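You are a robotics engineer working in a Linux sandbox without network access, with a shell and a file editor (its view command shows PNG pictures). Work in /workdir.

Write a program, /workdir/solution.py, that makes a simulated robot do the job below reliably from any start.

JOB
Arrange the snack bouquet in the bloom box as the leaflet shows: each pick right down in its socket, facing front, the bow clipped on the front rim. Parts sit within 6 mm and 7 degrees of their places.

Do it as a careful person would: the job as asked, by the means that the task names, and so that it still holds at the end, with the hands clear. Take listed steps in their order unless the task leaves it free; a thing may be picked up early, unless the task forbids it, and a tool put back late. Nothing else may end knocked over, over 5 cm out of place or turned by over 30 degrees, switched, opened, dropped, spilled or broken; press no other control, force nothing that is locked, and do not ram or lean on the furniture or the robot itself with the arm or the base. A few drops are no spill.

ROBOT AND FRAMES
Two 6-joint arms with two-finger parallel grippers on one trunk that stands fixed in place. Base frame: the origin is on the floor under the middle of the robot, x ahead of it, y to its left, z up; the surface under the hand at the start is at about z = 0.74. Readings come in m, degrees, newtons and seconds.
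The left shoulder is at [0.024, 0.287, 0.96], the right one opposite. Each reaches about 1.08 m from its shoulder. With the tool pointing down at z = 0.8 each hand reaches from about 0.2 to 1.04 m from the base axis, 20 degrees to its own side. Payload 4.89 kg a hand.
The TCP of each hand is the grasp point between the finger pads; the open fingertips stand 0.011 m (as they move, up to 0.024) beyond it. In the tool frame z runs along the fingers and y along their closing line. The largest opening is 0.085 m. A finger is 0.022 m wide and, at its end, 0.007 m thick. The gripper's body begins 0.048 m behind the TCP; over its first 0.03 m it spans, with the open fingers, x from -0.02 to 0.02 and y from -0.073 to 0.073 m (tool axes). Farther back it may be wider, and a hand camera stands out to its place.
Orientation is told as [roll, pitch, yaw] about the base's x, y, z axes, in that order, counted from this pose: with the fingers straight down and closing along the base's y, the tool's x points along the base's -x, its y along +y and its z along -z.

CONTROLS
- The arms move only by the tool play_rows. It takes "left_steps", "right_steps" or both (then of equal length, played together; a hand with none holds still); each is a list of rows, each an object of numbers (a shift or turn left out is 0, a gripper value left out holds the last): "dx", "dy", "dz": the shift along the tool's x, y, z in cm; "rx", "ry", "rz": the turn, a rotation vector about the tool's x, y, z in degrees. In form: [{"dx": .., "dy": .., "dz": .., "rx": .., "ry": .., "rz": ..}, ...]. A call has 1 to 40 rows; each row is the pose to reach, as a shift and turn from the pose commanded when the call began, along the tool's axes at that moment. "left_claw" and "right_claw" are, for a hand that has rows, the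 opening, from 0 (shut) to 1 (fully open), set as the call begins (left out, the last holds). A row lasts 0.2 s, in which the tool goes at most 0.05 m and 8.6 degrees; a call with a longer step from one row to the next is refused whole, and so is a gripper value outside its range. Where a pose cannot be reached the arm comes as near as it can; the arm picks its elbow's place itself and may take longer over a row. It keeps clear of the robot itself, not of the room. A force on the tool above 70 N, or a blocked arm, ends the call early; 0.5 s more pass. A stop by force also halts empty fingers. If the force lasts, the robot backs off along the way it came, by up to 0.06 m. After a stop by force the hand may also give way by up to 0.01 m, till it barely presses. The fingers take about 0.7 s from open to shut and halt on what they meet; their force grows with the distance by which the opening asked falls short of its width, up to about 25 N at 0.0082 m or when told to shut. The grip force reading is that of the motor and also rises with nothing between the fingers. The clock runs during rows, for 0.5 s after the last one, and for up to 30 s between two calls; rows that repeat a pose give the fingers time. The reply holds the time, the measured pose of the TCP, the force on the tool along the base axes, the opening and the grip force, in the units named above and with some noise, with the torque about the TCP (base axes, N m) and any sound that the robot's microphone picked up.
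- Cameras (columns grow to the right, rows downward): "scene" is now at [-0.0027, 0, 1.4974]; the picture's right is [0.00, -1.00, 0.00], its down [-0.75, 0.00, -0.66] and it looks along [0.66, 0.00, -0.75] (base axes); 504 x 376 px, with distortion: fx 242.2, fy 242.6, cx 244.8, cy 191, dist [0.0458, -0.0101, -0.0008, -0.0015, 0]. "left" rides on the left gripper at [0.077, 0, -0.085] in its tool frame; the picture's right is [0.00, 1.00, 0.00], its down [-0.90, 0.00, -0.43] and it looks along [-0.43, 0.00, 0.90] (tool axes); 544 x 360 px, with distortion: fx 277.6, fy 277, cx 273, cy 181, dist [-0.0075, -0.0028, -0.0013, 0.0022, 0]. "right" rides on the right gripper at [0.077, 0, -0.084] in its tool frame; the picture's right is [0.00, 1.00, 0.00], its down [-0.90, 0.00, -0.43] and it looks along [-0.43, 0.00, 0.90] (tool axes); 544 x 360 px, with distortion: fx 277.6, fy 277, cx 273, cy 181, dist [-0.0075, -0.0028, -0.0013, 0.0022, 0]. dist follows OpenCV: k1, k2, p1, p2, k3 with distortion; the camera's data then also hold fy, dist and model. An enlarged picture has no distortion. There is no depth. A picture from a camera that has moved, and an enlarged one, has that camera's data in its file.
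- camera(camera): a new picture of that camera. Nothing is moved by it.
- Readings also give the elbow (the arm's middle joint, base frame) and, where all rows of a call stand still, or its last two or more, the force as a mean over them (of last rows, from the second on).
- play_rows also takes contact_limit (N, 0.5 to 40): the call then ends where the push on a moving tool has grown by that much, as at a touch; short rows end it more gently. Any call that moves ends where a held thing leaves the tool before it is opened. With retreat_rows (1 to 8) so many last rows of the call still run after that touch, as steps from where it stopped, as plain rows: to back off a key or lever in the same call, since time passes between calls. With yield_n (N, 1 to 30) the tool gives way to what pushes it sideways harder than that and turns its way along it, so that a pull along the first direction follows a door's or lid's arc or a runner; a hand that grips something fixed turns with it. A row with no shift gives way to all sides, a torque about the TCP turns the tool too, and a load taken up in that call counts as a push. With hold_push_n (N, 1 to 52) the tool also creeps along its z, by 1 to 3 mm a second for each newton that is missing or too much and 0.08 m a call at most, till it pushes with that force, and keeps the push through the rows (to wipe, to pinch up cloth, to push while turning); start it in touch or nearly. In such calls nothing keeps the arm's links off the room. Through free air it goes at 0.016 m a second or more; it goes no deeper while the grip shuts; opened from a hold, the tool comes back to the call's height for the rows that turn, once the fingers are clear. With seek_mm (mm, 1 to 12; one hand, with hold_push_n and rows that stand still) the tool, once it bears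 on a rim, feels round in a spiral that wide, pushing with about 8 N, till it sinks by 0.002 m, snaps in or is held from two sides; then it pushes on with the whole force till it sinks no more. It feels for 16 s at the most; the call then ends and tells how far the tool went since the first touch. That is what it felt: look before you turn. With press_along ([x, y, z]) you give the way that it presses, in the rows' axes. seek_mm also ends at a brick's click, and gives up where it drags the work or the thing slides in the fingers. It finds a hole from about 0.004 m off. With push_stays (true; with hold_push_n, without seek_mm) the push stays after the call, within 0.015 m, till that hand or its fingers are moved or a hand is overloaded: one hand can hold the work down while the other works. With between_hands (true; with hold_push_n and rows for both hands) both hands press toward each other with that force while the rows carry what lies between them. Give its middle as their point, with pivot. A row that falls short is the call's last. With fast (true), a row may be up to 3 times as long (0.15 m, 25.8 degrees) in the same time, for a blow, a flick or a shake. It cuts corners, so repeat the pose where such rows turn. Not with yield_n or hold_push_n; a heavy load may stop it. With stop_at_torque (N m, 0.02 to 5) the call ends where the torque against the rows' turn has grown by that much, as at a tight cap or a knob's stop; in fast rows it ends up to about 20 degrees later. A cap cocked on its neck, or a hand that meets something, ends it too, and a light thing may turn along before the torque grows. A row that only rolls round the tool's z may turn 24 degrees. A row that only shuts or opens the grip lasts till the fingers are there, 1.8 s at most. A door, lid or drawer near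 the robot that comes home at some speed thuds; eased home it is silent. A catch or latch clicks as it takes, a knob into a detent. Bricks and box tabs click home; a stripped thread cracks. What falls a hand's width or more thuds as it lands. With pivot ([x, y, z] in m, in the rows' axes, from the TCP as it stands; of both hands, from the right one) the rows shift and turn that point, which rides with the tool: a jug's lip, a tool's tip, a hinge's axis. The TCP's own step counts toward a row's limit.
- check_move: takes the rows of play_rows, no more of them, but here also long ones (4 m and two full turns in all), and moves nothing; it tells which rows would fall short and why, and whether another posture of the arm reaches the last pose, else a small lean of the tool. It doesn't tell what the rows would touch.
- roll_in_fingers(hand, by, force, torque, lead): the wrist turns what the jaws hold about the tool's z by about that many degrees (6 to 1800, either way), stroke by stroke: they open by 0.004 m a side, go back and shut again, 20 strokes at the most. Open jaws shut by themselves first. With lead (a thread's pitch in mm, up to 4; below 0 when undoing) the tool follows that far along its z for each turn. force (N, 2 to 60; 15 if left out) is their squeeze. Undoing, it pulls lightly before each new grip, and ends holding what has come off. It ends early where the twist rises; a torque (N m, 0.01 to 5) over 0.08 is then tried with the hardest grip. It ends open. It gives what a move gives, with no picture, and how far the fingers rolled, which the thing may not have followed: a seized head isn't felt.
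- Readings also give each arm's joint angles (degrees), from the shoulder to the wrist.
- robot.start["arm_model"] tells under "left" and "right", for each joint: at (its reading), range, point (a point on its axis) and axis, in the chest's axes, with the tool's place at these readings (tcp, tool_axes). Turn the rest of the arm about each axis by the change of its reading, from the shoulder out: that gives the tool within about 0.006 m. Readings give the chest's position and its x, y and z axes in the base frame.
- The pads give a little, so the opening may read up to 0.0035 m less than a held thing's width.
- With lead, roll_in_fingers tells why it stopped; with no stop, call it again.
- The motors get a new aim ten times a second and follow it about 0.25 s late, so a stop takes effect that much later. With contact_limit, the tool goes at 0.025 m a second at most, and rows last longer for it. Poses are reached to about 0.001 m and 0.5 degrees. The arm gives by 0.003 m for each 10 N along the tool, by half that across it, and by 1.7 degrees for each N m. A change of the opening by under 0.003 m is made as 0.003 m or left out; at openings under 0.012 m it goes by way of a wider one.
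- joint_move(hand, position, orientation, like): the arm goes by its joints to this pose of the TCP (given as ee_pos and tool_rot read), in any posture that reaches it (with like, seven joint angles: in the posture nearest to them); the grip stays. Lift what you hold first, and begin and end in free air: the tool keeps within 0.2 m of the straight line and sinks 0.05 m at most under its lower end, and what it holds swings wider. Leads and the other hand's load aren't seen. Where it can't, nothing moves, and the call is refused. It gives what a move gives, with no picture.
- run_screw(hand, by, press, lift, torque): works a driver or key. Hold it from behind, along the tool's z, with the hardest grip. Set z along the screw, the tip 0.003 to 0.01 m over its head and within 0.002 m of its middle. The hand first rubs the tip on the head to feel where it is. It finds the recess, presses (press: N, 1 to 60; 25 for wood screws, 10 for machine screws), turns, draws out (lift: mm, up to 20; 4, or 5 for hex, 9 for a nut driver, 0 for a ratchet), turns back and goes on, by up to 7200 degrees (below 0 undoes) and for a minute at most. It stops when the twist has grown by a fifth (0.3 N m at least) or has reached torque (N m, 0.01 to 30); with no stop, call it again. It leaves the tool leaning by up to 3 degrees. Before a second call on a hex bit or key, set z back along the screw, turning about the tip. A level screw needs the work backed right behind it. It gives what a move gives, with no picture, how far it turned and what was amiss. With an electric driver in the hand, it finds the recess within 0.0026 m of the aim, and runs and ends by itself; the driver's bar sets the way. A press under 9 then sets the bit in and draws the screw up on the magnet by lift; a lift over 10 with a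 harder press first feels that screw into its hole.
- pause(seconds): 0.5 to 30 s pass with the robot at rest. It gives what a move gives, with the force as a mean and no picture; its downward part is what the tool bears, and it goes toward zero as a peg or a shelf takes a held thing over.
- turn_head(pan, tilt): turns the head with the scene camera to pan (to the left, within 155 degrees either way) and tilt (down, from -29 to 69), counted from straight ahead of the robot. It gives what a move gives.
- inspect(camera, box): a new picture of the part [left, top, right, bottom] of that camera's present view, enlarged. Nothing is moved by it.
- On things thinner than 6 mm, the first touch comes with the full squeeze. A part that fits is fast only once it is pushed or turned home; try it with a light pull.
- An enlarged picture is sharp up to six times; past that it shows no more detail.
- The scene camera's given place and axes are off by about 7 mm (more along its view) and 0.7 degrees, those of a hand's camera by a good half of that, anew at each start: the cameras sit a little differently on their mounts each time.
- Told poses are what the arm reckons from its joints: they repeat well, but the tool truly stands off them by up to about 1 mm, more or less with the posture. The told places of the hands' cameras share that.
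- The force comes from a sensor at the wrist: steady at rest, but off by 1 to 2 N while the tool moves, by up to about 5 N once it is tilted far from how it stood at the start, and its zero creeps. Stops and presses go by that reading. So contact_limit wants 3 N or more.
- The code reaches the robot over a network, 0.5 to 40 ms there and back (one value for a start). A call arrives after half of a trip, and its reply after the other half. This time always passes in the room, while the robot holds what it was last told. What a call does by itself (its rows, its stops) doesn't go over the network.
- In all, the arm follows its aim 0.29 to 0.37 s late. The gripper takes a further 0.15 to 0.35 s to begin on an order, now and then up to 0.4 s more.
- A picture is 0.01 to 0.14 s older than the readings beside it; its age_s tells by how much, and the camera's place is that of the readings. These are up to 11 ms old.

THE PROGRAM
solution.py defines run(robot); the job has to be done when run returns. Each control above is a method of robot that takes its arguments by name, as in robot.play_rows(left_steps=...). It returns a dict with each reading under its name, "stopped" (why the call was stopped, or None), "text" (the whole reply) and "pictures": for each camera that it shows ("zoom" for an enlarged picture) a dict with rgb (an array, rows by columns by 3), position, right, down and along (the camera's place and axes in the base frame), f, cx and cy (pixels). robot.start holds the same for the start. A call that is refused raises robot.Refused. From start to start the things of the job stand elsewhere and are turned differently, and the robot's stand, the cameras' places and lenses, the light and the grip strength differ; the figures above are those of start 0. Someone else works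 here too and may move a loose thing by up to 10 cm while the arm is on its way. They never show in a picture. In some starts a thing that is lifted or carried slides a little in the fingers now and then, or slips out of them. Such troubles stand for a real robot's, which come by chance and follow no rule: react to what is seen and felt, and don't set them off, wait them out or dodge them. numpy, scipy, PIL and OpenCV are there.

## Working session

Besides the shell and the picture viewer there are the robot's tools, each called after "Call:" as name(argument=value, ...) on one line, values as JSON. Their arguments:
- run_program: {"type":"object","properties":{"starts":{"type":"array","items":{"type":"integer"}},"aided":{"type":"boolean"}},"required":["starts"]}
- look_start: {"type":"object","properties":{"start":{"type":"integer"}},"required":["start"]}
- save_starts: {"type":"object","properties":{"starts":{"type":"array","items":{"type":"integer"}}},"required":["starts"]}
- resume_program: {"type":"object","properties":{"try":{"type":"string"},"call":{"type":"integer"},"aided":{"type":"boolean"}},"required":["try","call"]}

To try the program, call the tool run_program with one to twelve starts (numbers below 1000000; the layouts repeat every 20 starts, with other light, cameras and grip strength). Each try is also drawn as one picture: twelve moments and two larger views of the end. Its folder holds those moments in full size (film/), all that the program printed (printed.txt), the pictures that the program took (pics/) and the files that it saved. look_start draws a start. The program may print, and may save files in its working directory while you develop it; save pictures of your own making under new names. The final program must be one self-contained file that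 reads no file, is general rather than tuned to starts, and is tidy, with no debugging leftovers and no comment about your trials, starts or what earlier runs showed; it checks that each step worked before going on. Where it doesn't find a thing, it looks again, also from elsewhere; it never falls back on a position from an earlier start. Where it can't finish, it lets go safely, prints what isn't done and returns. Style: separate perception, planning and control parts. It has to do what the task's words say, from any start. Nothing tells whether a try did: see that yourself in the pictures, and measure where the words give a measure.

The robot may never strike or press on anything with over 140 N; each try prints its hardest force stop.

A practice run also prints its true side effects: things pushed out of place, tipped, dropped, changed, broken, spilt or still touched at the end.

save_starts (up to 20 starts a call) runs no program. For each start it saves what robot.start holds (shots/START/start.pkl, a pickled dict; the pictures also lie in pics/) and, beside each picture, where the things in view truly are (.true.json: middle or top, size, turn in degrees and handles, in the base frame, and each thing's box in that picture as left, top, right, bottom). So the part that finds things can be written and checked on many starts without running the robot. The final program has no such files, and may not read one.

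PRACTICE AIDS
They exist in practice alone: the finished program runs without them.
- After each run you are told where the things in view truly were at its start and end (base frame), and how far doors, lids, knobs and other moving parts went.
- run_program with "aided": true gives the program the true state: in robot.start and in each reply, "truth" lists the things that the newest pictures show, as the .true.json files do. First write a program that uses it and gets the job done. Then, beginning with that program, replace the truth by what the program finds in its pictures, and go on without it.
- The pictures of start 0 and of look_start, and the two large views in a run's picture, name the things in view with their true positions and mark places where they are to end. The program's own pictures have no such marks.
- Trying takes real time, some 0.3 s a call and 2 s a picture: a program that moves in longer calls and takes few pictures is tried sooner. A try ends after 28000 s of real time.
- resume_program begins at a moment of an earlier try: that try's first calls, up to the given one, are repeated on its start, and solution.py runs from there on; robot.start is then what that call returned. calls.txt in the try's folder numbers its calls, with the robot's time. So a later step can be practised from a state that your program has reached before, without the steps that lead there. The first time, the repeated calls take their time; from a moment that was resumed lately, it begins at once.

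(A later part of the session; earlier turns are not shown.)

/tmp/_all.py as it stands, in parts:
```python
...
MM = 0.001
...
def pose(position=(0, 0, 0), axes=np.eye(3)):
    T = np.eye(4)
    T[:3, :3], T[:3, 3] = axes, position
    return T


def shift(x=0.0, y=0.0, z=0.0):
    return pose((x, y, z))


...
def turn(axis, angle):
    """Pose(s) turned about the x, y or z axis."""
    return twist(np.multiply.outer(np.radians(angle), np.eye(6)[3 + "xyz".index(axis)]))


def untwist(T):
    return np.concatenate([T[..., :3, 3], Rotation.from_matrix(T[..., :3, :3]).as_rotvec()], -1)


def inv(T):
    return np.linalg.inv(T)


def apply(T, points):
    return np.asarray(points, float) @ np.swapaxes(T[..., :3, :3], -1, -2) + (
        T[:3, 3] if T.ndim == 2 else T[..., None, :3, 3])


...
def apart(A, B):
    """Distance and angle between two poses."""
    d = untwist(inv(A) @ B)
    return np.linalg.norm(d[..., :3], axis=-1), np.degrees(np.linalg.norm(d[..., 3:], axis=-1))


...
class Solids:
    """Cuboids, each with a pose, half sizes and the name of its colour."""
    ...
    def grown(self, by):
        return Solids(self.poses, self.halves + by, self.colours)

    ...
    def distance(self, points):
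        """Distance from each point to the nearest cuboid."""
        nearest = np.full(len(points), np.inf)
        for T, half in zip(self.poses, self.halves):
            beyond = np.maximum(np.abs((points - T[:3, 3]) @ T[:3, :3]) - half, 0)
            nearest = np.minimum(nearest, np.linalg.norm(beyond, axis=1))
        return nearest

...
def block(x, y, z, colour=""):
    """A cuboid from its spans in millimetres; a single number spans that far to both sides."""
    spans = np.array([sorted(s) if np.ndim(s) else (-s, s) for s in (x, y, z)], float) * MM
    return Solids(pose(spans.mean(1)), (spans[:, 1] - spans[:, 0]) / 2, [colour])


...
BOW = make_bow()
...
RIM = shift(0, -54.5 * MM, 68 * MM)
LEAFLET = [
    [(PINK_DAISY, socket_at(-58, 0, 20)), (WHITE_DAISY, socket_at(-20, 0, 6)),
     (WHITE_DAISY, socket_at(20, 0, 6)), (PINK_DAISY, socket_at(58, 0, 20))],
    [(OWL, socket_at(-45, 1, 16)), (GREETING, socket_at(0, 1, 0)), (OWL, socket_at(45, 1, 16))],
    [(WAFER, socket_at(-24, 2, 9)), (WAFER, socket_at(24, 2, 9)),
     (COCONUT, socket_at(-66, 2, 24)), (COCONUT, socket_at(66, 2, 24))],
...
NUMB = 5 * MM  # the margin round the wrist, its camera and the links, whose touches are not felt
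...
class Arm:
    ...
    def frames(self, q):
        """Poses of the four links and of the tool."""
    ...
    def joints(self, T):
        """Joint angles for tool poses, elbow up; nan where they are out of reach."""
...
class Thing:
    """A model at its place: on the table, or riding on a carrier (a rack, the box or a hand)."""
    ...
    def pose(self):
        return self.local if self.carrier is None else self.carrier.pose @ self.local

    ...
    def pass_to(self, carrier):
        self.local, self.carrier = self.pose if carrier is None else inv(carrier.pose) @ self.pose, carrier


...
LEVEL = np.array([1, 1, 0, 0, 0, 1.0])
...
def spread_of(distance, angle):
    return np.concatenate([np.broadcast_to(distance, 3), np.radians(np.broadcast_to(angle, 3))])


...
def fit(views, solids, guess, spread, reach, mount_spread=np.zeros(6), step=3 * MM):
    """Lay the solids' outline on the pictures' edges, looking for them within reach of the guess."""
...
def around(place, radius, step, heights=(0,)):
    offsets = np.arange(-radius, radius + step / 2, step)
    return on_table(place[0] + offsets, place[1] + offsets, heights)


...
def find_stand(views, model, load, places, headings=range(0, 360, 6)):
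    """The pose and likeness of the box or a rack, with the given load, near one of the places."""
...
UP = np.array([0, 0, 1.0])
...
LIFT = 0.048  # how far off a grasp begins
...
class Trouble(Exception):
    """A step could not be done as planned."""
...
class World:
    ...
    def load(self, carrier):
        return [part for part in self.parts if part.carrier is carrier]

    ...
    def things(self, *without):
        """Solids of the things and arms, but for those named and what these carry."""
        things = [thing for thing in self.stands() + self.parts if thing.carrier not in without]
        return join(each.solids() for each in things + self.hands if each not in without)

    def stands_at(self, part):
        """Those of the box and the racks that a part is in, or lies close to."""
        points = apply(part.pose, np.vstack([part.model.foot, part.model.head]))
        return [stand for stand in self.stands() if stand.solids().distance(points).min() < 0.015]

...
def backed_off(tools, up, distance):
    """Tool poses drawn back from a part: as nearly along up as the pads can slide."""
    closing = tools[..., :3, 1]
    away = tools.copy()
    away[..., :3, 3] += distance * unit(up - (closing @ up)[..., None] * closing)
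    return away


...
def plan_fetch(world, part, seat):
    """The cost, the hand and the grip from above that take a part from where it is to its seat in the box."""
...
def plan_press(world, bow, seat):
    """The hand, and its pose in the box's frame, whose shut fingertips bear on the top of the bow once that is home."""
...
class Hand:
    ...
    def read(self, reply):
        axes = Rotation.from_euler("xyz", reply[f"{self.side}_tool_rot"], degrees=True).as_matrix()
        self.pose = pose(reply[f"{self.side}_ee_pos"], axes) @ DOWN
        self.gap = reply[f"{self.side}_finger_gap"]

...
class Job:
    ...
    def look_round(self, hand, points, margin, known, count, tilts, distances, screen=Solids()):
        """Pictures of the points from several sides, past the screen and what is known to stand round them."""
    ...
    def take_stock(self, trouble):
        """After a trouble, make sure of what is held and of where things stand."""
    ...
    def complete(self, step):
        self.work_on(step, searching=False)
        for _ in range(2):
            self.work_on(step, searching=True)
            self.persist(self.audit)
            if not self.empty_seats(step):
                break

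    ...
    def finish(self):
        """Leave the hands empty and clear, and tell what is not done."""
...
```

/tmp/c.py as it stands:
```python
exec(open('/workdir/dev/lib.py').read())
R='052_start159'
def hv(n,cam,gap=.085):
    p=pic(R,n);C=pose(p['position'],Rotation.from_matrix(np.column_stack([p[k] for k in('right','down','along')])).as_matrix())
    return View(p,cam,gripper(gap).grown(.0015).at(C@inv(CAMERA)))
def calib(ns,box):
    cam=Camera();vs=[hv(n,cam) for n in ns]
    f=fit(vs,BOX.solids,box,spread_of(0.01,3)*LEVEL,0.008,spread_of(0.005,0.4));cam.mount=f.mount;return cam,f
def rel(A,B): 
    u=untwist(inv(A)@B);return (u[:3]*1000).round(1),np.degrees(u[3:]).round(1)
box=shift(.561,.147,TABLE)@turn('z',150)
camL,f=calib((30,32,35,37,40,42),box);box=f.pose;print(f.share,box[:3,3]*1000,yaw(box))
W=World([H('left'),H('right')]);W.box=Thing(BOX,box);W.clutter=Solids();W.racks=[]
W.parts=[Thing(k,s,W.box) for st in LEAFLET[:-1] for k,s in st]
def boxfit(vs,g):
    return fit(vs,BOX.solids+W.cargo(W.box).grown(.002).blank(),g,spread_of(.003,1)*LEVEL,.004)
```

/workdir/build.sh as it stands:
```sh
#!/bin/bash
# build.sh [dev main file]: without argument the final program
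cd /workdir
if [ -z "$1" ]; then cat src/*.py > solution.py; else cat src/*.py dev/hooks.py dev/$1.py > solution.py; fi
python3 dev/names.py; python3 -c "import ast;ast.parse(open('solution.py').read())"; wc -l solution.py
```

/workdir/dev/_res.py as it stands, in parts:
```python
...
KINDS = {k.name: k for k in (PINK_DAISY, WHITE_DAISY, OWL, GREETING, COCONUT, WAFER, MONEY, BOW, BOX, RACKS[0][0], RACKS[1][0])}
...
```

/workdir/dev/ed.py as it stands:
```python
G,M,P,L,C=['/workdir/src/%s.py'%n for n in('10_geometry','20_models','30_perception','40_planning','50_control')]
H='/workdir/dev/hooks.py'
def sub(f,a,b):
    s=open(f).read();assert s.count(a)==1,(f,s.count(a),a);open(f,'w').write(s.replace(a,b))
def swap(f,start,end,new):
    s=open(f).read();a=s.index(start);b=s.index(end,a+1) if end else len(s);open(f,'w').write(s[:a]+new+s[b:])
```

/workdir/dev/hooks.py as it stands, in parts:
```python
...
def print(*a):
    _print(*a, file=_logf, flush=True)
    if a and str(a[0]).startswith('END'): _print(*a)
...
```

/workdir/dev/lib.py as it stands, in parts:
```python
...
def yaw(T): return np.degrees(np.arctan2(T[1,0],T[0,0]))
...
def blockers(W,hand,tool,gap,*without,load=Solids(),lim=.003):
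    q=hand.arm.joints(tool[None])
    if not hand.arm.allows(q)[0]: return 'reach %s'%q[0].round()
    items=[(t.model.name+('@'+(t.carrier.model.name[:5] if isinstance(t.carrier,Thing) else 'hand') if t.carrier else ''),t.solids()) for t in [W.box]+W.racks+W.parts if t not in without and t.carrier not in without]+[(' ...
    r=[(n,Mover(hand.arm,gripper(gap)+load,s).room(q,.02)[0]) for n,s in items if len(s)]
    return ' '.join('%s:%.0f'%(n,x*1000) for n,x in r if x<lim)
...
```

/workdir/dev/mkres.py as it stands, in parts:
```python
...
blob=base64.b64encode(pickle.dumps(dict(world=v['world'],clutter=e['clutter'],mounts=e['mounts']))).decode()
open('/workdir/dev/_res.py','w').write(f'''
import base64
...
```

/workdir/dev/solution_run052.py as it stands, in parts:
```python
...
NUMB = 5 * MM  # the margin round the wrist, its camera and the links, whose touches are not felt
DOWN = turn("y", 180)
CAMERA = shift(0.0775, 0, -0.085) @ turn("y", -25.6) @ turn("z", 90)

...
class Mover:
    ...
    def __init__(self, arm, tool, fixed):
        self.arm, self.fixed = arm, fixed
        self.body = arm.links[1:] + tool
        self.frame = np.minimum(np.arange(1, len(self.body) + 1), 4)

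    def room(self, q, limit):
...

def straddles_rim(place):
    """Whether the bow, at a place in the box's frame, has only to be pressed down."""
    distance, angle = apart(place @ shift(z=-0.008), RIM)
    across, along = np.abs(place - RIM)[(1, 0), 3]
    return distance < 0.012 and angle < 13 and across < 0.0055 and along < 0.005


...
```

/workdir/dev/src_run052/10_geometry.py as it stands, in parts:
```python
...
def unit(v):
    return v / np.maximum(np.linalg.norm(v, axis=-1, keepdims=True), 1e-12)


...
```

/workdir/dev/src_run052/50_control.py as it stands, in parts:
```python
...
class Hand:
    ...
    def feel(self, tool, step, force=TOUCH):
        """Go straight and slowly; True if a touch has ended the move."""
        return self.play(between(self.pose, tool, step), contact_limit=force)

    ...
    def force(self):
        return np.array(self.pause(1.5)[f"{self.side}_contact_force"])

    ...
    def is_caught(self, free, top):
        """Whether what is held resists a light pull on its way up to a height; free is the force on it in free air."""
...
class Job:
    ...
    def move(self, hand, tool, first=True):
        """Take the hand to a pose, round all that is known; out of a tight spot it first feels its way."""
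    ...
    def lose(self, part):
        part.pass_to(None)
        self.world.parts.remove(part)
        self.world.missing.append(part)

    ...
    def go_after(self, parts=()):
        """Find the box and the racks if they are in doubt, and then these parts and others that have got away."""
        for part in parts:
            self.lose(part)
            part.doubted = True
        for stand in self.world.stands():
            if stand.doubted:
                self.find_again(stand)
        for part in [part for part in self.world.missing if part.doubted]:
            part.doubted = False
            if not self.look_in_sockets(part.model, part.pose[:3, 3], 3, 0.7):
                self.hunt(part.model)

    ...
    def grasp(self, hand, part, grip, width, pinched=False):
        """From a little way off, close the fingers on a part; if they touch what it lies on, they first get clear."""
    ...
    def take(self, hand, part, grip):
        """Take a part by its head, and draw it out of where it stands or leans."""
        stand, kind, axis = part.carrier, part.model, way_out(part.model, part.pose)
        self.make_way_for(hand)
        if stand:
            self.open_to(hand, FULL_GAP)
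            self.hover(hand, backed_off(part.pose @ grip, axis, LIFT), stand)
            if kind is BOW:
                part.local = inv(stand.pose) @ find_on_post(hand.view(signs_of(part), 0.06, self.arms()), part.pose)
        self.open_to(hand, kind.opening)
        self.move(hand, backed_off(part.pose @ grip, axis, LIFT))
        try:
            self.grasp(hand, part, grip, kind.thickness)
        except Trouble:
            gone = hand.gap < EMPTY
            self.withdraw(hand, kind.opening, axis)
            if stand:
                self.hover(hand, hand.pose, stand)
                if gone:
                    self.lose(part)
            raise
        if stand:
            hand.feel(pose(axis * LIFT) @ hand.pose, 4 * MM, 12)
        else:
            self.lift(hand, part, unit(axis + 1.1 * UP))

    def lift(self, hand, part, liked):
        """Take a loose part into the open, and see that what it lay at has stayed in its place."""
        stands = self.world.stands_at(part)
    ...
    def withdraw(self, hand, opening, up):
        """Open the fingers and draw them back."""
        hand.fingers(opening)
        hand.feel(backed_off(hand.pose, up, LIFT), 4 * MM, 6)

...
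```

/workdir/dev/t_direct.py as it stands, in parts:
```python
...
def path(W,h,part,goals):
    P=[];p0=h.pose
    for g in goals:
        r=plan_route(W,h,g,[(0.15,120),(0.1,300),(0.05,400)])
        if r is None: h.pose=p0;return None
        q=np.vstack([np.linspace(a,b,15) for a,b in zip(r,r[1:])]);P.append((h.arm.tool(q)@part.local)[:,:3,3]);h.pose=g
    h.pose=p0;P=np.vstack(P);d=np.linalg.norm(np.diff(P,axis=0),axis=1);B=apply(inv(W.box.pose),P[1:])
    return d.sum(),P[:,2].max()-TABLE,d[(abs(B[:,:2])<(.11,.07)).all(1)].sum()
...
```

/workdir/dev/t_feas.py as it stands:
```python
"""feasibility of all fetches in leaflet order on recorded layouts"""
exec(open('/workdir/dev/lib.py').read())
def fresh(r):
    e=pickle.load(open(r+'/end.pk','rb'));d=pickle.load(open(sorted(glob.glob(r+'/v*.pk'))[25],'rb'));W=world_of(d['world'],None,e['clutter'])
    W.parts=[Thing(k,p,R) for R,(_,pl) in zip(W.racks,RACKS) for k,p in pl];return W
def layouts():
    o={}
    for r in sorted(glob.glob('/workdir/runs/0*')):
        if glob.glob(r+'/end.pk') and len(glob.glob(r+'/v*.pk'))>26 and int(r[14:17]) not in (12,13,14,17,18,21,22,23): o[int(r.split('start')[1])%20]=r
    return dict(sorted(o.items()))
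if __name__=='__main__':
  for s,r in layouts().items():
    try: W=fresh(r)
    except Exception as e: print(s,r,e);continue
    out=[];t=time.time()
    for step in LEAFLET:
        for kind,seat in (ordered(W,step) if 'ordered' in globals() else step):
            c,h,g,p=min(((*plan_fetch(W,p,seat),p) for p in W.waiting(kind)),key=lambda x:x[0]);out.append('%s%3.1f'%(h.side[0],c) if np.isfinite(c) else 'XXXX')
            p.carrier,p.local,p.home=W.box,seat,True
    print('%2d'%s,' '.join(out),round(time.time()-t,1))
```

```bash
cd /workdir && grep -n "^def gaps" -A28 src/10_geometry.py; (python3 dev/t_feas.py > /tmp/feas_old.txt 2>&1; tail -21 /tmp/feas_old.txt)
```

```text
150:def gaps(poses, halves, fixed, limit):
151-    """Least gap, up to limit, from moving cuboids (states x cuboids) to fixed ones, for each state.
152-
153-    Thick moving cuboids are an arm's links, and count as rounded.
154-    """
155-    least = np.full(len(poses), float(limit))
156-    radius = np.where(halves.min(1) > 0.035, halves.min(1), 0)
157-    reach = np.einsum("smij,mj->smi", np.abs(poses[..., :3, :3]), halves) + limit
158-    low, high = poses[..., :3, 3] - reach, poses[..., :3, 3] + reach
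159-    size = np.einsum("nij,nj->ni", np.abs(fixed.poses[:, :3, :3]), fixed.halves)
160-    fixed_low, fixed_high = fixed.poses[:, :3, 3] - size, fixed.poses[:, :3, 3] + size
161-    m, n = np.nonzero(((low.min(0)[:, None] < fixed_high) & (high.max(0)[:, None] > fixed_low)).all(2))
162-    s, k = np.nonzero(((low[:, m] < fixed_high[n]) & (high[:, m] > fixed_low[n])).all(2))
163-    if len(s):
164-        A, B = poses[s, m[k]], fixed.poses[n[k]]
165-        a, b = np.swapaxes(A[:, :3, :3], 1, 2), np.swapaxes(B[:, :3, :3], 1, 2)
166-        axes = np.concatenate([a, b, unit(np.cross(a[:, :, None], b[:, None]).reshape(-1, 9, 3))], 1)
167-        spread = (np.abs(axes @ A[:, :3, :3]) @ (halves - radius[:, None])[m[k], :, None] + radius[m[k], None, None]
168-                  + np.abs(axes @ B[:, :3, :3]) @ fixed.halves[n[k], :, None])
169-        gap = (np.abs(axes @ (A - B)[:, :3, 3:]) - spread)[..., 0]
170-        np.minimum.at(least, s, np.where(axes.any(2), gap, -np.inf).max(1))
171-    return least
 0 r1.7 r1.6 r3.2 r6.4 r2.0 r1.9 r2.6 l2.2 l2.4 l1.1 l1.3 l1.2 l1.2 l1.3 r2.9 0.7
 1 r1.0 r1.1 r2.5 r3.2 r1.2 r1.0 r1.3 l2.4 l2.4 l1.3 l1.5 l1.4 l1.3 l1.7 r2.5 0.6
 2 r1.1 r1.2 r2.6 r3.4 r1.4 r1.2 r1.5 l2.2 l2.3 l1.7 r1.6 l1.3 l1.1 l1.7 l15.4 0.7
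 3 r2.0 r1.2 r2.7 r3.4 r1.5 r1.3 r1.5 l2.4 l2.4 l1.2 l1.3 l1.3 l1.3 l2.0 r2.6 0.6
 4 r2.1 r1.4 r2.8 r3.5 r2.5 r1.4 r1.7 l2.4 l2.4 l1.7 l2.0 l1.4 l1.3 l2.6 r2.7 0.5
 5 r1.1 r1.2 r2.6 r3.3 r1.4 r1.2 r1.4 l2.2 l2.3 l1.1 l1.1 l1.2 l1.1 l1.3 r4.5 0.7
 6 r1.3 r1.3 r2.8 r3.5 r1.6 r1.4 r1.6 l2.2 l2.5 l1.1 r1.9 l1.2 l1.2 l2.1 r2.7 0.6
 7 r1.2 r1.1 r2.5 r3.3 r1.3 r1.1 r1.4 l2.3 l2.4 l9.6 l1.2 l1.3 l1.2 l1.4 r2.5 0.6
 8 r1.3 r1.2 r2.7 r3.3 r1.5 r1.3 r1.5 l2.4 l2.5 l1.3 l1.4 l1.4 l1.4 l1.5 r2.5 0.6
 9 r2.3 r1.1 r2.6 r3.3 r1.4 r1.2 r1.4 l2.6 l2.7 l2.0 l1.5 r2.5 l1.9 l1.8 r2.5 0.6
10 r1.0 r1.1 r2.5 r3.2 r1.3 r1.1 r1.4 l2.3 l2.3 l1.2 l2.2 l1.3 l1.2 l1.4 r2.4 0.7
11 r1.1 r1.1 r2.7 r3.2 r1.4 r1.2 r1.4 l2.5 l2.6 l1.4 r1.7 l1.5 l1.4 l2.3 r2.4 0.6
12 r1.1 r1.2 r2.6 r3.3 r1.4 r1.2 r1.4 l2.4 l2.4 l1.6 l1.3 l1.5 l1.3 l1.5 r2.7 0.7
13 r1.3 r1.3 r2.8 r3.5 r1.6 r1.4 r1.6 r2.7 l2.3 r1.6 l2.0 r1.6 l1.2 l1.4 l4.4 0.6
14 r1.3 r1.3 r2.8 r3.5 r1.6 r1.4 r1.7 l2.4 l2.5 l1.3 l1.4 l1.4 l1.4 l1.5 r2.7 0.6
15 r1.0 r1.1 r2.5 r3.2 r1.3 r1.1 r1.3 l2.0 l2.1 l0.9 l1.0 l1.0 l1.0 l1.1 r2.5 0.7
16 r1.0 r1.0 r2.5 r3.1 r1.3 r1.1 r1.3 l2.3 l2.4 l1.2 l1.5 l1.3 l1.3 l1.4 r2.3 0.6
17 r1.3 r1.4 r2.9 r3.9 r1.6 r1.5 r2.3 l2.3 l2.5 l1.2 l2.4 l1.3 l1.3 l1.9 r2.8 0.6
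18 r1.2 r1.1 r2.6 r3.3 r1.4 r1.2 r1.4 l2.4 l2.4 l2.3 r1.7 l1.3 l1.3 l1.9 r2.5 0.6
19 r1.0 r1.1 r2.5 r3.3 r1.3 r1.1 r1.4 l2.3 l2.3 l1.1 l1.2 l1.2 l1.2 l1.4 l2.7 0.6
```

```bash
cd /workdir && python3 - <<'E'
import sys;sys.path.insert(0,'/workdir/dev')
from ed import *
sub(M,'''DOWN = turn("y", 180)
''','''CUFF = block(67, 67, (325, 459)).grown(NUMB)  # the room that the forearm takes up round the wrist's first joint
DOWN = turn("y", 180)
''')
sub(L,'''        self.body = arm.links[1:] + tool
        self.frame = np.minimum(np.arange(1, len(self.body) + 1), 4)
''','''        self.body = CUFF + arm.links[1:] + tool
        self.frame = np.clip(np.arange(len(self.body)), 1, 4)
''')
sub(L,'''def straddles_rim(place):
''','''def hangs_at_rim(place):
    """Whether the bow, at a place in the box's frame, may have the rim in its clip."""
    _, across, high = (place - RIM)[:3, 3]
    return abs(across) < 0.012 and abs(high) < 0.025 and apart(place, RIM)[1] < 40


def straddles_rim(place):
''')
sub(C,'''        """Find the box and the racks if they are in doubt, and then these parts and others that have got away."""
        for part in parts:
            self.lose(part)
            part.doubted = True
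''','''        """Find the box and the racks if they may have been moved, and then these parts and others that have got away."""
        for part in parts:
            self.lose(part)
            for thing in [part] + self.world.stands_at(part):
                thing.doubted = True
''')
sub(C,'''        self.move(hand, backed_off(part.pose @ grip, axis, LIFT))
        try:
            self.grasp(hand, part, grip, kind.thickness)
''','''        self.move(hand, backed_off(part.pose @ grip, axis, LIFT))
        box = self.world.box
        free = hand.force() if kind is BOW and hangs_at_rim(inv(box.pose) @ part.pose) else None
        try:
            self.grasp(hand, part, grip, kind.thickness)
''')
sub(C,'''            hand.feel(pose(axis * LIFT) @ hand.pose, 4 * MM, 12)
        else:
''','''            hand.feel(pose(axis * LIFT) @ hand.pose, 4 * MM, 12)
        elif free is not None and hand.is_caught(free, hand.pose[2, 3] + 0.012):
            part.pass_to(box)
            self.withdraw(hand, kind.opening, axis)
        else:
''')
sub(C,'''        """Take a part by its head, and draw it out of where it stands or leans."""
''','''        """Take a part by its head, and draw it out of where it stands or leans.

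        A bow whose clip holds the rim would lift the box: it is left there, to be pressed down.
        """
''')
E
awk 'length>120{print FILENAME": "FNR}' src/*.py; python3 dev/t_feas.py > /tmp/feas_new.txt 2>&1; diff <(cut -c1-78 /tmp/feas_old.txt) <(cut -c1-78 /tmp/feas_new.txt); grep -n "def is_caught" -A9 src/50_control.py; head -30 dev/t_plan.py
```

```text
src/50_control.py: 460
3c3
<  2 r1.1 r1.2 r2.6 r3.4 r1.4 r1.2 r1.5 l2.2 l2.3 l1.7 r1.6 l1.3 l1.1 l1.7 l15.4
---
>  2 r1.1 r1.2 r2.6 r3.4 r1.4 r1.2 r1.5 l2.2 l2.3 l1.7 r1.6 l1.3 l1.1 l1.7 l18.9
6c6
<  5 r1.1 r1.2 r2.6 r3.3 r1.4 r1.2 r1.4 l2.2 l2.3 l1.1 l1.1 l1.2 l1.1 l1.3 r4.5 
---
>  5 r1.1 r1.2 r2.6 r3.3 r1.4 r1.2 r1.4 l2.2 l2.3 l1.1 l1.1 l1.2 l1.1 l1.3 r17.5
14c14
< 13 r1.3 r1.3 r2.8 r3.5 r1.6 r1.4 r1.6 r2.7 l2.3 r1.6 l2.0 r1.6 l1.2 l1.4 l4.4 
---
> 13 r1.3 r1.3 r2.8 r3.5 r1.6 r1.4 r1.6 r2.7 l2.3 r1.6 l2.0 r1.6 l1.2 l1.4 l5.8 
16c16
< 15 r1.0 r1.1 r2.5 r3.2 r1.3 r1.1 r1.3 l2.0 l2.1 l0.9 l1.0 l1.0 l1.0 l1.1 r2.5 
---
> 15 r1.0 r1.1 r2.5 r3.2 r1.3 r1.1 r1.3 l2.0 l2.1 l0.9 l1.0 l1.0 l1.0 l1.1 r2.6 
115:    def is_caught(self, free, top):
116-        """Whether what is held resists a light pull on its way up to a height; free is the force on it in free air."""
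117-        for _ in range(20):
118-            push = (self.force() - free) @ UP
119-            if push < -1.5 or self.pose[2, 3] > top:
120-                break
121-            self.line(pose(UP * (1 + max(push, 0) / 4) * MM) @ self.pose)
122-        return push < -1.5
123-
124-    def settle(self, tool):
"""station + gauge views + press on recorded states"""
exec(open('/workdir/dev/lib.py').read())
G=pickle.load(open('/workdir/dev/gauges.pk','rb'))
for g in G[int(sys.argv[1])::int(sys.argv[2])]:
    if not g['ok']: continue
    d=pickle.load(open(f"{g['run']}/v{g['b']:03d}.pk",'rb'));e=pickle.load(open(g['run']+'/end.pk','rb'));W=world_of(d['world'],d['hands'],e['clutter']);h=[h for h in W.hands if h.side==g['side']][0];p=W.load(h)[0]
    if p.pinched: continue
    o=W.other(h);o.pose=o.home
    seat=[s for st in LEAFLET for k,s in st if k is p.model and not any(q.local is s for q in W.parts)][0]
    t=time.time();T=plan_station(W,h,p,W.box.pose@seat@p.model.way_in[0]@inv(p.local));t=time.time()-t;h.pose=T
    c,tools=gauge_views(W,h,p.model,T,p.pose);rays=[unit(apply(inv(p.pose),(x@CAMERA)[:3,3])-p.model.foot.mean(0)) for x in tools]
    rs=[]
    for x in tools:
        t1=time.time();r=plan_route(W,o,x,[(0.15,120),(0.1,300)]);rs.append((None if r is None else len(r),round(time.time()-t1,1)));o.pose=x
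    o.pose=o.home;t2=time.time();L=plan_laying(W,h,p);lay=L@p.local
    print(g['run'][-2:],g['a'],p.model.name[:7],'%.1fs c%.1f'%(t,c),'h%.0f'%((p.pose[2,3]-TABLE)*1000),*rays,rs,'lay tilt %.0f %.1fs'%(np.degrees(np.arccos(lay[2,2])),time.time()-t2),flush=True)
```

```bash
cd /workdir && python3 - <<'E'
import sys;sys.path.insert(0,'/workdir/dev')
from ed import *
sub(C,'''"""Find the box and the racks if they may have been moved, and then these parts and others that have got away."""''','''"""Find the box and the racks if they may have moved, and then these parts and others that have got away."""''')
E
cat > /tmp/f.py <<'E'
__name__='x';exec(open('/workdir/dev/t_feas.py').read())
L_=layouts();BIG=CUFF
for s in (2,5,13):
    W=fresh(L_[s]);W.parts=[p for p in W.parts if p.model is BOW]+[Thing(k,T,W.box) for st in LEAFLET[:-1] for k,T in st];p=W.parts[0]
    for r in (40,55,60,64,67):
        CUFF=block(r,r,(392-r,392+r)).grown(NUMB)
        c,h,g=plan_fetch(W,p,RIM);out=[]
        for place in (p.pose,W.box.pose@RIM):
            T=place@g;F=h.arm.frames(h.arm.joints(T));x=F[2:3,:3,3]
            out.append('[%s] things %.0f clutter %.0f'%(blockers(W,h,T,.072,p,lim=.006),W.things(*W.hands).distance(x)[0]*1000,W.clutter.distance(x)[0]*1000)+str((x[0]*1000).round()))
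        hp,pr=plan_press(W,p,RIM);T=W.box.pose@pr;x=hp.arm.frames(hp.arm.joints(T))[2:3,:3,3]
        print(s,r,round(c,1),h.side,'lean %.0f'%np.degrees(np.arccos(-g[2,2])),out,'press',hp.side,'%.0f'%np.degrees(np.arccos(-pr[2,2])),'%.0f %.0f'%(W.things(*W.hands).distance(x)[0]*1000,W.clutter.distance(x)[0]*1000))
E
python3 /tmp/f.py
```

```text
2 40 15.4 left lean 56 ['[bloom box:0 pink daisy@bloom:4] things 70 clutter 442[416. -36. 844.]', '[] things 122 clutter 496[371. -34. 920.]'] press left 56 134 503
2 55 15.4 left lean 56 ['[bloom box:0 pink daisy@bloom:4] things 70 clutter 442[416. -36. 844.]', '[] things 122 clutter 496[371. -34. 920.]'] press left 56 134 503
2 60 15.4 left lean 56 ['[bloom box:0 pink daisy@bloom:5 white daisy@bloom:5 pink daisy@bloom:4] things 70 clutter 442[416. -36. 844.]', '[] things 122 clutter 496[371. -34. 920.]'] press left 56 134 503
2 64 15.4 left lean 56 ['[bloom box:0 pink daisy@bloom:1 white daisy@bloom:1 pink daisy@bloom:4] things 70 clutter 442[416. -36. 844.]', '[] things 122 clutter 496[371. -34. 920.]'] press left 56 134 503
2 67 18.9 left lean 57 ['[bloom box:3 flower rack:3 pink daisy@bloom:3] things 79 clutter 444[413. -49. 844.]', '[] things 125 clutter 485[378. -46. 928.]'] press left 56 134 503
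5 40 4.5 right lean 29 ['[] things 226 clutter 291[ 339. -355.  959.]', '[] things 72 clutter 367[ 448.  -46. 1022.]'] press right 63 146 318
5 55 5.1 right lean 29 ['[] things 226 clutter 291[ 339. -355.  959.]', '[wafer@bloom:4] things 72 clutter 367[ 448.  -46. 1022.]'] press right 63 146 318
5 60 13.0 right lean 35 ['[bloom box:4 money@bloom:0] things 233 clutter 292[ 323. -350.  932.]', '[] things 80 clutter 355[ 445.  -19. 1012.]'] press right 63 146 318
5 64 13.7 right lean 35 ['[bloom box:4 money@bloom:0] things 233 clutter 292[ 323. -350.  932.]', '[wafer@bloom:4] things 80 clutter 355[ 445.  -19. 1012.]'] press right 63 146 318
5 67 17.5 right lean 35 ['[bloom box:4 money@bloom:0] things 233 clutter 292[ 323. -350.  932.]', '[wafer@bloom:1] things 80 clutter 355[ 445.  -19. 1012.]'] press right 63 146 318
13 40 4.4 left lean 28 ['[] things 67 clutter 362[ 554. -161.  979.]', '[] things 241 clutter 143[ 795.  117. 1054.]'] press right 28 158 246
13 55 4.4 left lean 28 ['[] things 67 clutter 362[ 554. -161.  979.]', '[] things 241 clutter 143[ 795.  117. 1054.]'] press right 28 158 246
13 60 5.8 left lean 35 ['[] things 93 clutter 352[ 536. -186.  961.]', '[] things 262 clutter 118[ 811.  143. 1041.]'] press right 28 158 246
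13 64 5.8 left lean 35 ['[] things 93 clutter 352[ 536. -186.  961.]', '[] things 262 clutter 118[ 811.  143. 1041.]'] press right 28 158 246
13 67 5.8 left lean 35 ['[] things 93 clutter 352[ 536. -186.  961.]', '[] things 262 clutter 118[ 811.  143. 1041.]'] press right 28 158 246
```

```bash
cd /workdir && python3 - <<'E'
import sys;sys.path.insert(0,'/workdir/dev')
from ed import *
sub(G,'''        axes = np.concatenate([a, b, unit(np.cross(a[:, :, None], b[:, None]).reshape(-1, 9, 3))], 1)
''','''        middle = np.swapaxes(b @ (A - B)[:, :3, 3:], 1, 2)
        beyond = (middle - np.clip(middle, -fixed.halves[n[k], None], fixed.halves[n[k], None])) @ b
        axes = np.concatenate([a, b, unit(beyond), unit(np.cross(a[:, :, None], b[:, None]).reshape(-1, 9, 3))], 1)
''')
sub(M,'block(67, 67, (325, 459))','block(63, 63, (329, 455))')
E
grep -n "^def unit" -A4 src/10_geometry.py; sed -i 's/(40,55,60,64,67)/(40,61,63,65)/' /tmp/f.py; python3 /tmp/f.py;  python3 dev/t_feas.py > /tmp/feas_new.txt 2>&1; diff <(cut -c1-78 /tmp/feas_old.txt) <(cut -c1-78 /tmp/feas_new.txt) | grep '^>'
```

```text
62:def unit(v):
63-    return v / np.maximum(np.linalg.norm(v, axis=-1, keepdims=True), 1e-12)
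64-
65-
66-def apart(A, B):
2 40 15.4 left lean 56 ['[bloom box:0 pink daisy@bloom:4] things 70 clutter 442[416. -36. 844.]', '[] things 122 clutter 496[371. -34. 920.]'] press left 56 134 503
2 61 15.4 left lean 56 ['[bloom box:0 pink daisy@bloom:4 pink daisy@bloom:4] things 70 clutter 442[416. -36. 844.]', '[] things 122 clutter 496[371. -34. 920.]'] press left 56 134 503
2 63 15.4 left lean 56 ['[bloom box:0 pink daisy@bloom:2 pink daisy@bloom:4] things 70 clutter 442[416. -36. 844.]', '[] things 122 clutter 496[371. -34. 920.]'] press left 56 134 503
2 65 15.4 left lean 56 ['[bloom box:0 pink daisy@bloom:0 white daisy@bloom:6 pink daisy@bloom:4] things 70 clutter 442[416. -36. 844.]', '[] things 122 clutter 496[371. -34. 920.]'] press left 56 134 503
5 40 4.5 right lean 29 ['[] things 226 clutter 291[ 339. -355.  959.]', '[] things 72 clutter 367[ 448.  -46. 1022.]'] press right 63 146 318
5 61 4.5 right lean 29 ['[] things 226 clutter 291[ 339. -355.  959.]', '[] things 72 clutter 367[ 448.  -46. 1022.]'] press right 63 146 318
5 63 5.0 right lean 29 ['[] things 226 clutter 291[ 339. -355.  959.]', '[wafer@bloom:5 money@bloom:4] things 72 clutter 367[ 448.  -46. 1022.]'] press right 63 146 318
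5 65 5.8 right lean 29 ['[] things 226 clutter 291[ 339. -355.  959.]', '[wafer@bloom:3 money@bloom:2] things 72 clutter 367[ 448.  -46. 1022.]'] press right 63 146 318
13 40 4.4 left lean 28 ['[] things 67 clutter 362[ 554. -161.  979.]', '[] things 241 clutter 143[ 795.  117. 1054.]'] press right 28 158 246
13 61 5.3 left lean 29 ['[] things 73 clutter 359[ 558. -183.  986.]', '[] things 242 clutter 144[ 783.  139. 1048.]'] press right 28 158 246
13 63 5.7 left lean 29 ['[money@bloom:5] things 73 clutter 359[ 558. -183.  986.]', '[] things 242 clutter 144[ 783.  139. 1048.]'] press right 28 158 246
13 65 5.8 left lean 35 ['[] things 93 clutter 352[ 536. -186.  961.]', '[] things 262 clutter 118[ 811.  143. 1041.]'] press right 28 158 246
>  1 r1.0 r1.1 r2.5 r3.2 r1.2 r1.0 r1.3 l2.4 l2.4 l1.2 l1.4 l1.4 l1.3 l1.7 r2.5 
>  2 r1.1 r1.2 r2.6 r3.4 r1.4 r1.2 r1.5 l2.2 l2.3 l1.7 r1.5 l1.3 l1.1 l1.7 l15.4
>  5 r1.1 r1.2 r2.6 r3.3 r1.4 r1.2 r1.4 l2.2 l2.3 l1.0 l1.1 l1.2 l1.1 l1.3 r5.0 
>  6 r1.3 r1.3 r2.8 r3.5 r1.6 r1.4 r1.6 l2.2 l2.5 l1.1 r1.8 l1.2 l1.2 l2.1 r2.7 
>  7 r1.1 r1.1 r2.5 r3.3 r1.3 r1.1 r1.4 l2.3 l2.4 l9.6 l1.2 l1.3 l1.2 l1.4 r2.5 
>  8 r1.3 r1.2 r2.7 r3.3 r1.5 r1.3 r1.5 l2.4 l2.5 l1.3 l1.3 l1.4 l1.4 l1.5 r2.5 
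> 10 r1.0 r1.1 r2.5 r3.2 r1.3 r1.1 r1.4 l2.3 l2.3 l1.1 l1.7 l1.3 l1.2 l1.4 r2.4 
> 11 r1.1 r1.1 r2.7 r3.2 r1.4 r1.2 r1.4 l2.5 l2.6 l1.3 r1.7 l1.5 l1.4 l2.3 r2.4 
> 12 r1.1 r1.2 r2.6 r3.3 r1.4 r1.2 r1.4 l2.4 l2.4 l1.5 l1.3 l1.5 l1.3 l1.5 r2.7 
> 13 r1.3 r1.3 r2.8 r3.5 r1.6 r1.4 r1.6 r2.7 l2.3 r1.6 l1.7 r1.6 l1.2 l1.4 l5.7 
> 14 r1.3 r1.3 r2.8 r3.5 r1.6 r1.4 r1.7 l2.4 l2.5 l1.3 l1.3 l1.4 l1.4 l1.5 r2.7 
> 15 r1.0 r1.1 r2.5 r3.2 r1.3 r1.1 r1.3 l2.0 l2.1 l0.9 l0.9 l1.0 l1.0 l1.1 r2.5 
> 16 r1.0 r1.0 r2.5 r3.1 r1.3 r1.1 r1.3 l2.3 l2.4 l1.2 l1.4 l1.3 l1.3 l1.4 r2.3 
> 18 r1.2 r1.1 r2.6 r3.3 r1.4 r1.2 r1.4 l2.4 l2.4 l2.3 l1.6 l1.3 l1.3 l1.9 r2.5 
> 19 r1.0 r1.1 r2.5 r3.3 r1.3 r1.1 r1.4 l2.3 l2.3 l1.1 l1.1 l1.2 l1.2 l1.4 l2.7 
```

```bash
cd /workdir && cat > /tmp/c2.py <<'E'
exec(open('/tmp/c.py').read())
import base64
camR,f2=calib((48,50,53,55,58,60),box);print(f2.share,rel(box,f2.pose))
b0=boxfit([hv(835,camL,.05)],box).pose
e=pickle.load(open('/workdir/runs/031_start99/end.pk','rb'));racks=[]
for (n,T,*_),ns,cam in zip(e['world']['things'][1:3],((942,944,946),(951,953,955)),(camR,camL)):
    best=None
    for cam in (camL,camR):
        vs=[hv(k,cam) for k in ns];g,s=find_stand(vs,KINDS[n],[],around(T[:3,3],.1,.008),yaw(T)+np.arange(-48,49,4));f=fit(vs,KINDS[n].solids,g,spread_of(.003,1)*LEVEL,.004)
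        print(n,s,f.share,rel(T,f.pose))
        if best is None or f.share>best.share: best=f
    racks.append((n,best.pose,None,False,False))
things=[('bloom box',b0,None,False,False)]+racks+[(k.name,s,'bloom box',True,False) for st in LEAFLET[:-1] for k,s in st]
blob=base64.b64encode(pickle.dumps(dict(world=dict(things=things,bare=e['world']['bare'],missing=[]),clutter=e['clutter'],mounts=dict(left=camL.mount,right=camR.mount)))).decode()
src=open('/workdir/dev/mkres.py').read()
a=src.index("open('/workdir/dev/_res.py'");main='go_rim';import subprocess;exec(src[a:])
E
cat > dev/go_rim.py <<'E'
def go(job):
    global straddles_rim
    W = job.world; hand = W.hands[0]; real = straddles_rim
    for p in W.parts: p.checked = True
    bow = Thing(BOW, W.box.pose @ RIM @ shift(z=0.012)); bow.pass_to(hand); W.parts.append(bow)
    _p('gap', hand.gap)
    if hand.gap > 0.04: job.withdraw(hand, BOW.opening, UP)
    def fake(T):
        _p('straddles', real(T), untwist(inv(RIM) @ T) * 1000); return False
    straddles_rim = fake
    job.take_stock(Trouble('test'))
    straddles_rim = real
    job.complete(LEAFLET[-1]); job.finish()
    job.look_round(hand, apply(W.box.pose @ RIM, BOW.head), 0.1, Solids(), 2, (35,), (0.34,), W.things(*W.hands, *W.parts[-1:]))
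E
python3 /tmp/c2.py
```

```text
unused zlib
unused _run
2406 solution.py
0.8969876277568585 [561.23 146.94 740.  ] 149.34759163778867
0.8971612212104981 (array([0.3, 0.1, 0. ]), array([0., 0., 0.]))
flower rack 0.8176464565053161 0.7380952380952381 (array([-1.8,  0.2,  0. ]), array([ 0. ,  0. , -0.2]))
flower rack 0.8478177686124077 0.9226190476190477 (array([ 0.3, -0.6,  0. ]), array([ 0. ,  0. , -0.3]))
snack rack 0.8636375088101943 0.9435096153846154 (array([ 0.6, -0.6,  0. ]), array([ 0. ,  0. , -0.2]))
snack rack 0.8382912791898409 0.5865384615384616 (array([ 1.8, -1.7,  0. ]), array([ 0. ,  0. , -0.2]))
```

Call:
resume_program(try="052_start159", call=777, aided=true)

```text
start 159: the program ran to its end; ended at 2144 s after 79 calls; force stops 0; side effects: none; picture: runs/054_start159/film.png
truly, at the start (base frame, m): bloom box middle [0.561, 0.147, 0.774], turned 150.0 degrees; pink daisy pick middle [0.415, -0.165, 0.801], turned -95.0 degrees; white daisy pick middle [0.484, -0.074, 0.801], turned -95.0 degrees; white daisy pick middle [0.475, -0.17, 0.801], turned -95.0 degrees; pink daisy pick middle [0.543, -0.08, 0.801], turned -95.0 degrees; owl pick middle [0.609, -0.086, 0.828], turned -95.0 degrees; greeting pick middle [0.541, -0.176, 0.823], turned -95.0 degrees; owl pick middle [0.6, -0.181, 0.828], turned -95.0 degrees; coconut pick middle [0.516, 0.42, 0.837], turned -93.0 degrees; wafer pick middle [0.576, 0.418, 0.848], turned -93.0 degrees; wafer pick middle [0.571, 0.321, 0.848], turned -93.0 degrees; coconut pick middle [0.534, 0.379, 0.761], turned -79.0 degrees; money pick middle [0.64, 0.415, 0.874], turned -93.0 degrees; money pick middle [0.635, 0.319, 0.874], turned -93.0 degrees; money pick middle [0.7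, 0.412, 0.874], turned -93.0 degrees; clip-on bow middle [0.425, -0.069, 0.786], turned -95.0 degrees
truly, at the end (base frame, m): bloom box middle [0.555, 0.141, 0.774], turned 150.0 degrees; pink daisy pick middle [0.642, 0.143, 0.821], turned 149.0 degrees; white daisy pick middle [0.599, 0.168, 0.823], turned 150.0 degrees; white daisy pick middle [0.557, 0.193, 0.823], turned 148.0 degrees; pink daisy pick middle [0.515, 0.217, 0.821], turned 147.0 degrees; owl pick middle [0.506, 0.186, 0.847], turned 150.0 degrees; greeting pick middle [0.562, 0.153, 0.845], turned 149.0 degrees; owl pick middle [0.618, 0.12, 0.847], turned 149.0 degrees; coconut pick middle [0.637, 0.084, 0.852], turned 149.0 degrees; wafer pick middle [0.585, 0.115, 0.869], turned 150.0 degrees; wafer pick middle [0.518, 0.154, 0.869], turned 149.0 degrees; coconut pick middle [0.466, 0.185, 0.852], turned 150.0 degrees; money pick middle [0.607, 0.066, 0.89], turned 149.0 degrees; money pick middle [0.536, 0.108, 0.896], turned 149.0 degrees; money pick middle [0.464, 0.149, 0.89], turned 149.0 degrees; clip-on bow middle [0.586, 0.194, 0.795], turned 150.0 degrees
END
```

```bash
cd /workdir && cut -c1-160 runs/054_start159/log.txt | head -80; ./build.sh; awk 'length>120' solution.py
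```

```text
    0 c0  gap 0.0
Trouble: test.
 1937 c1  closed left 0.0 18.1 [1.4, -0.3, -0.3]
 1937 c1  lose bow
 1937 c1  find_again bloom box
 1937 c1   park left
 1938 c2    STOP stopped in row 3 (left hand): the held thing left the tool; the commanded pose is now the measured one
 1938 c2    EXC in park Trouble stopped in row 3 (left hand): the held thing left the tool; the commanded pose is now the measured one
 1938 c2   EXC in find_again Trouble stopped in row 3 (left hand): the held thing left the tool; the commanded pose is now the measured one
Trouble: stopped in row 3 (left hand): the held thing left the tool; the commanded pose is now the measured one.
 1938 c2  find_again bloom box
 1938 c2   park left
 1943 c3   park right
 1944 c5   find_stand v1-1 bloom box -> (<[553. 171. 740.] -166> 0.004) 
 1963 c12   find_stand v2-4 bloom box -> (<[556. 142. 740.] 148> 0.015) 
 1963 c12   fit v2-4 -> Fit([555.62 141.32 740.  ] 149.3 sh 0.81 n 551) 
 1963 c12  look_in_sockets bow
 1963 c12  hunt bow
 1985 c19   find_on_rim v5-7 -> (<[583. 191. 823.] 151> 0.100) 
 1985 c19   find_bow v5-7 -> (<[596. 193. 802.] -35> 0.201) 
 1985 c19   study bow
 2006 c26    find_on_rim v8-10 -> (<[582. 189. 823.] 144> 0.334) 
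 2021 c32    find_on_rim v11-13 -> (<[583. 189. 822.] 151> 0.306) 
 2021 c32   straddles True [  0.92  -0.49  13.98 -67.17  49.04  39.05]
 2021 c32  fill bow
 2021 c32   pick_up bow
 2021 c32    study bow bow
 2042 c39     find_on_rim v14-16 -> (<[583. 188. 823.] 153> 0.317) 
 2042 c39    take left bow
 2052 c43     force [0.9 0.  0.3]
 2060 c45     closed left 56.800000000000004 26.9 [1.6, 0.6, 0.8]
 2062 c46     force [1.7 0.8 0.8]
 2066 c48     force [ 1.4  1.  -2.2]
 2071 c50   press_home bow
 2071 c50    plan_press bow -> (left <[ -0. -79.  86.] 180>) 
 2073 c51    closed left 0.0 22.2 [0.7, -0.3, 0.1]
 2077 c53    fit v17-17 -> Fit([555.79 141.34 740.  ] 149.5 sh 0.75 n 126) 
 2087 c56    touch, left [ -0.39 -32.27  17.39] F [0.4, -0.9, 2.6] gap 0.0
 2091 c57    touch, left [ -0.   -25.35  14.68] F [0.3, -2.2, 1.9] gap 0.0
 2096 c58    touch, left [ -0.96 -18.37  11.95] F [-3.3, -2.0, 2.7] gap 0.0
 2101 c60  audit 
 2128 c70   fit v18-21 -> Fit([555.29 141.28 740.  ] 149.3 sh 0.76 n 669) 
 2128 c70   presence v18-21 bow -> 0.885 
 2128 c70  finish 
END
2270 solution.py
```

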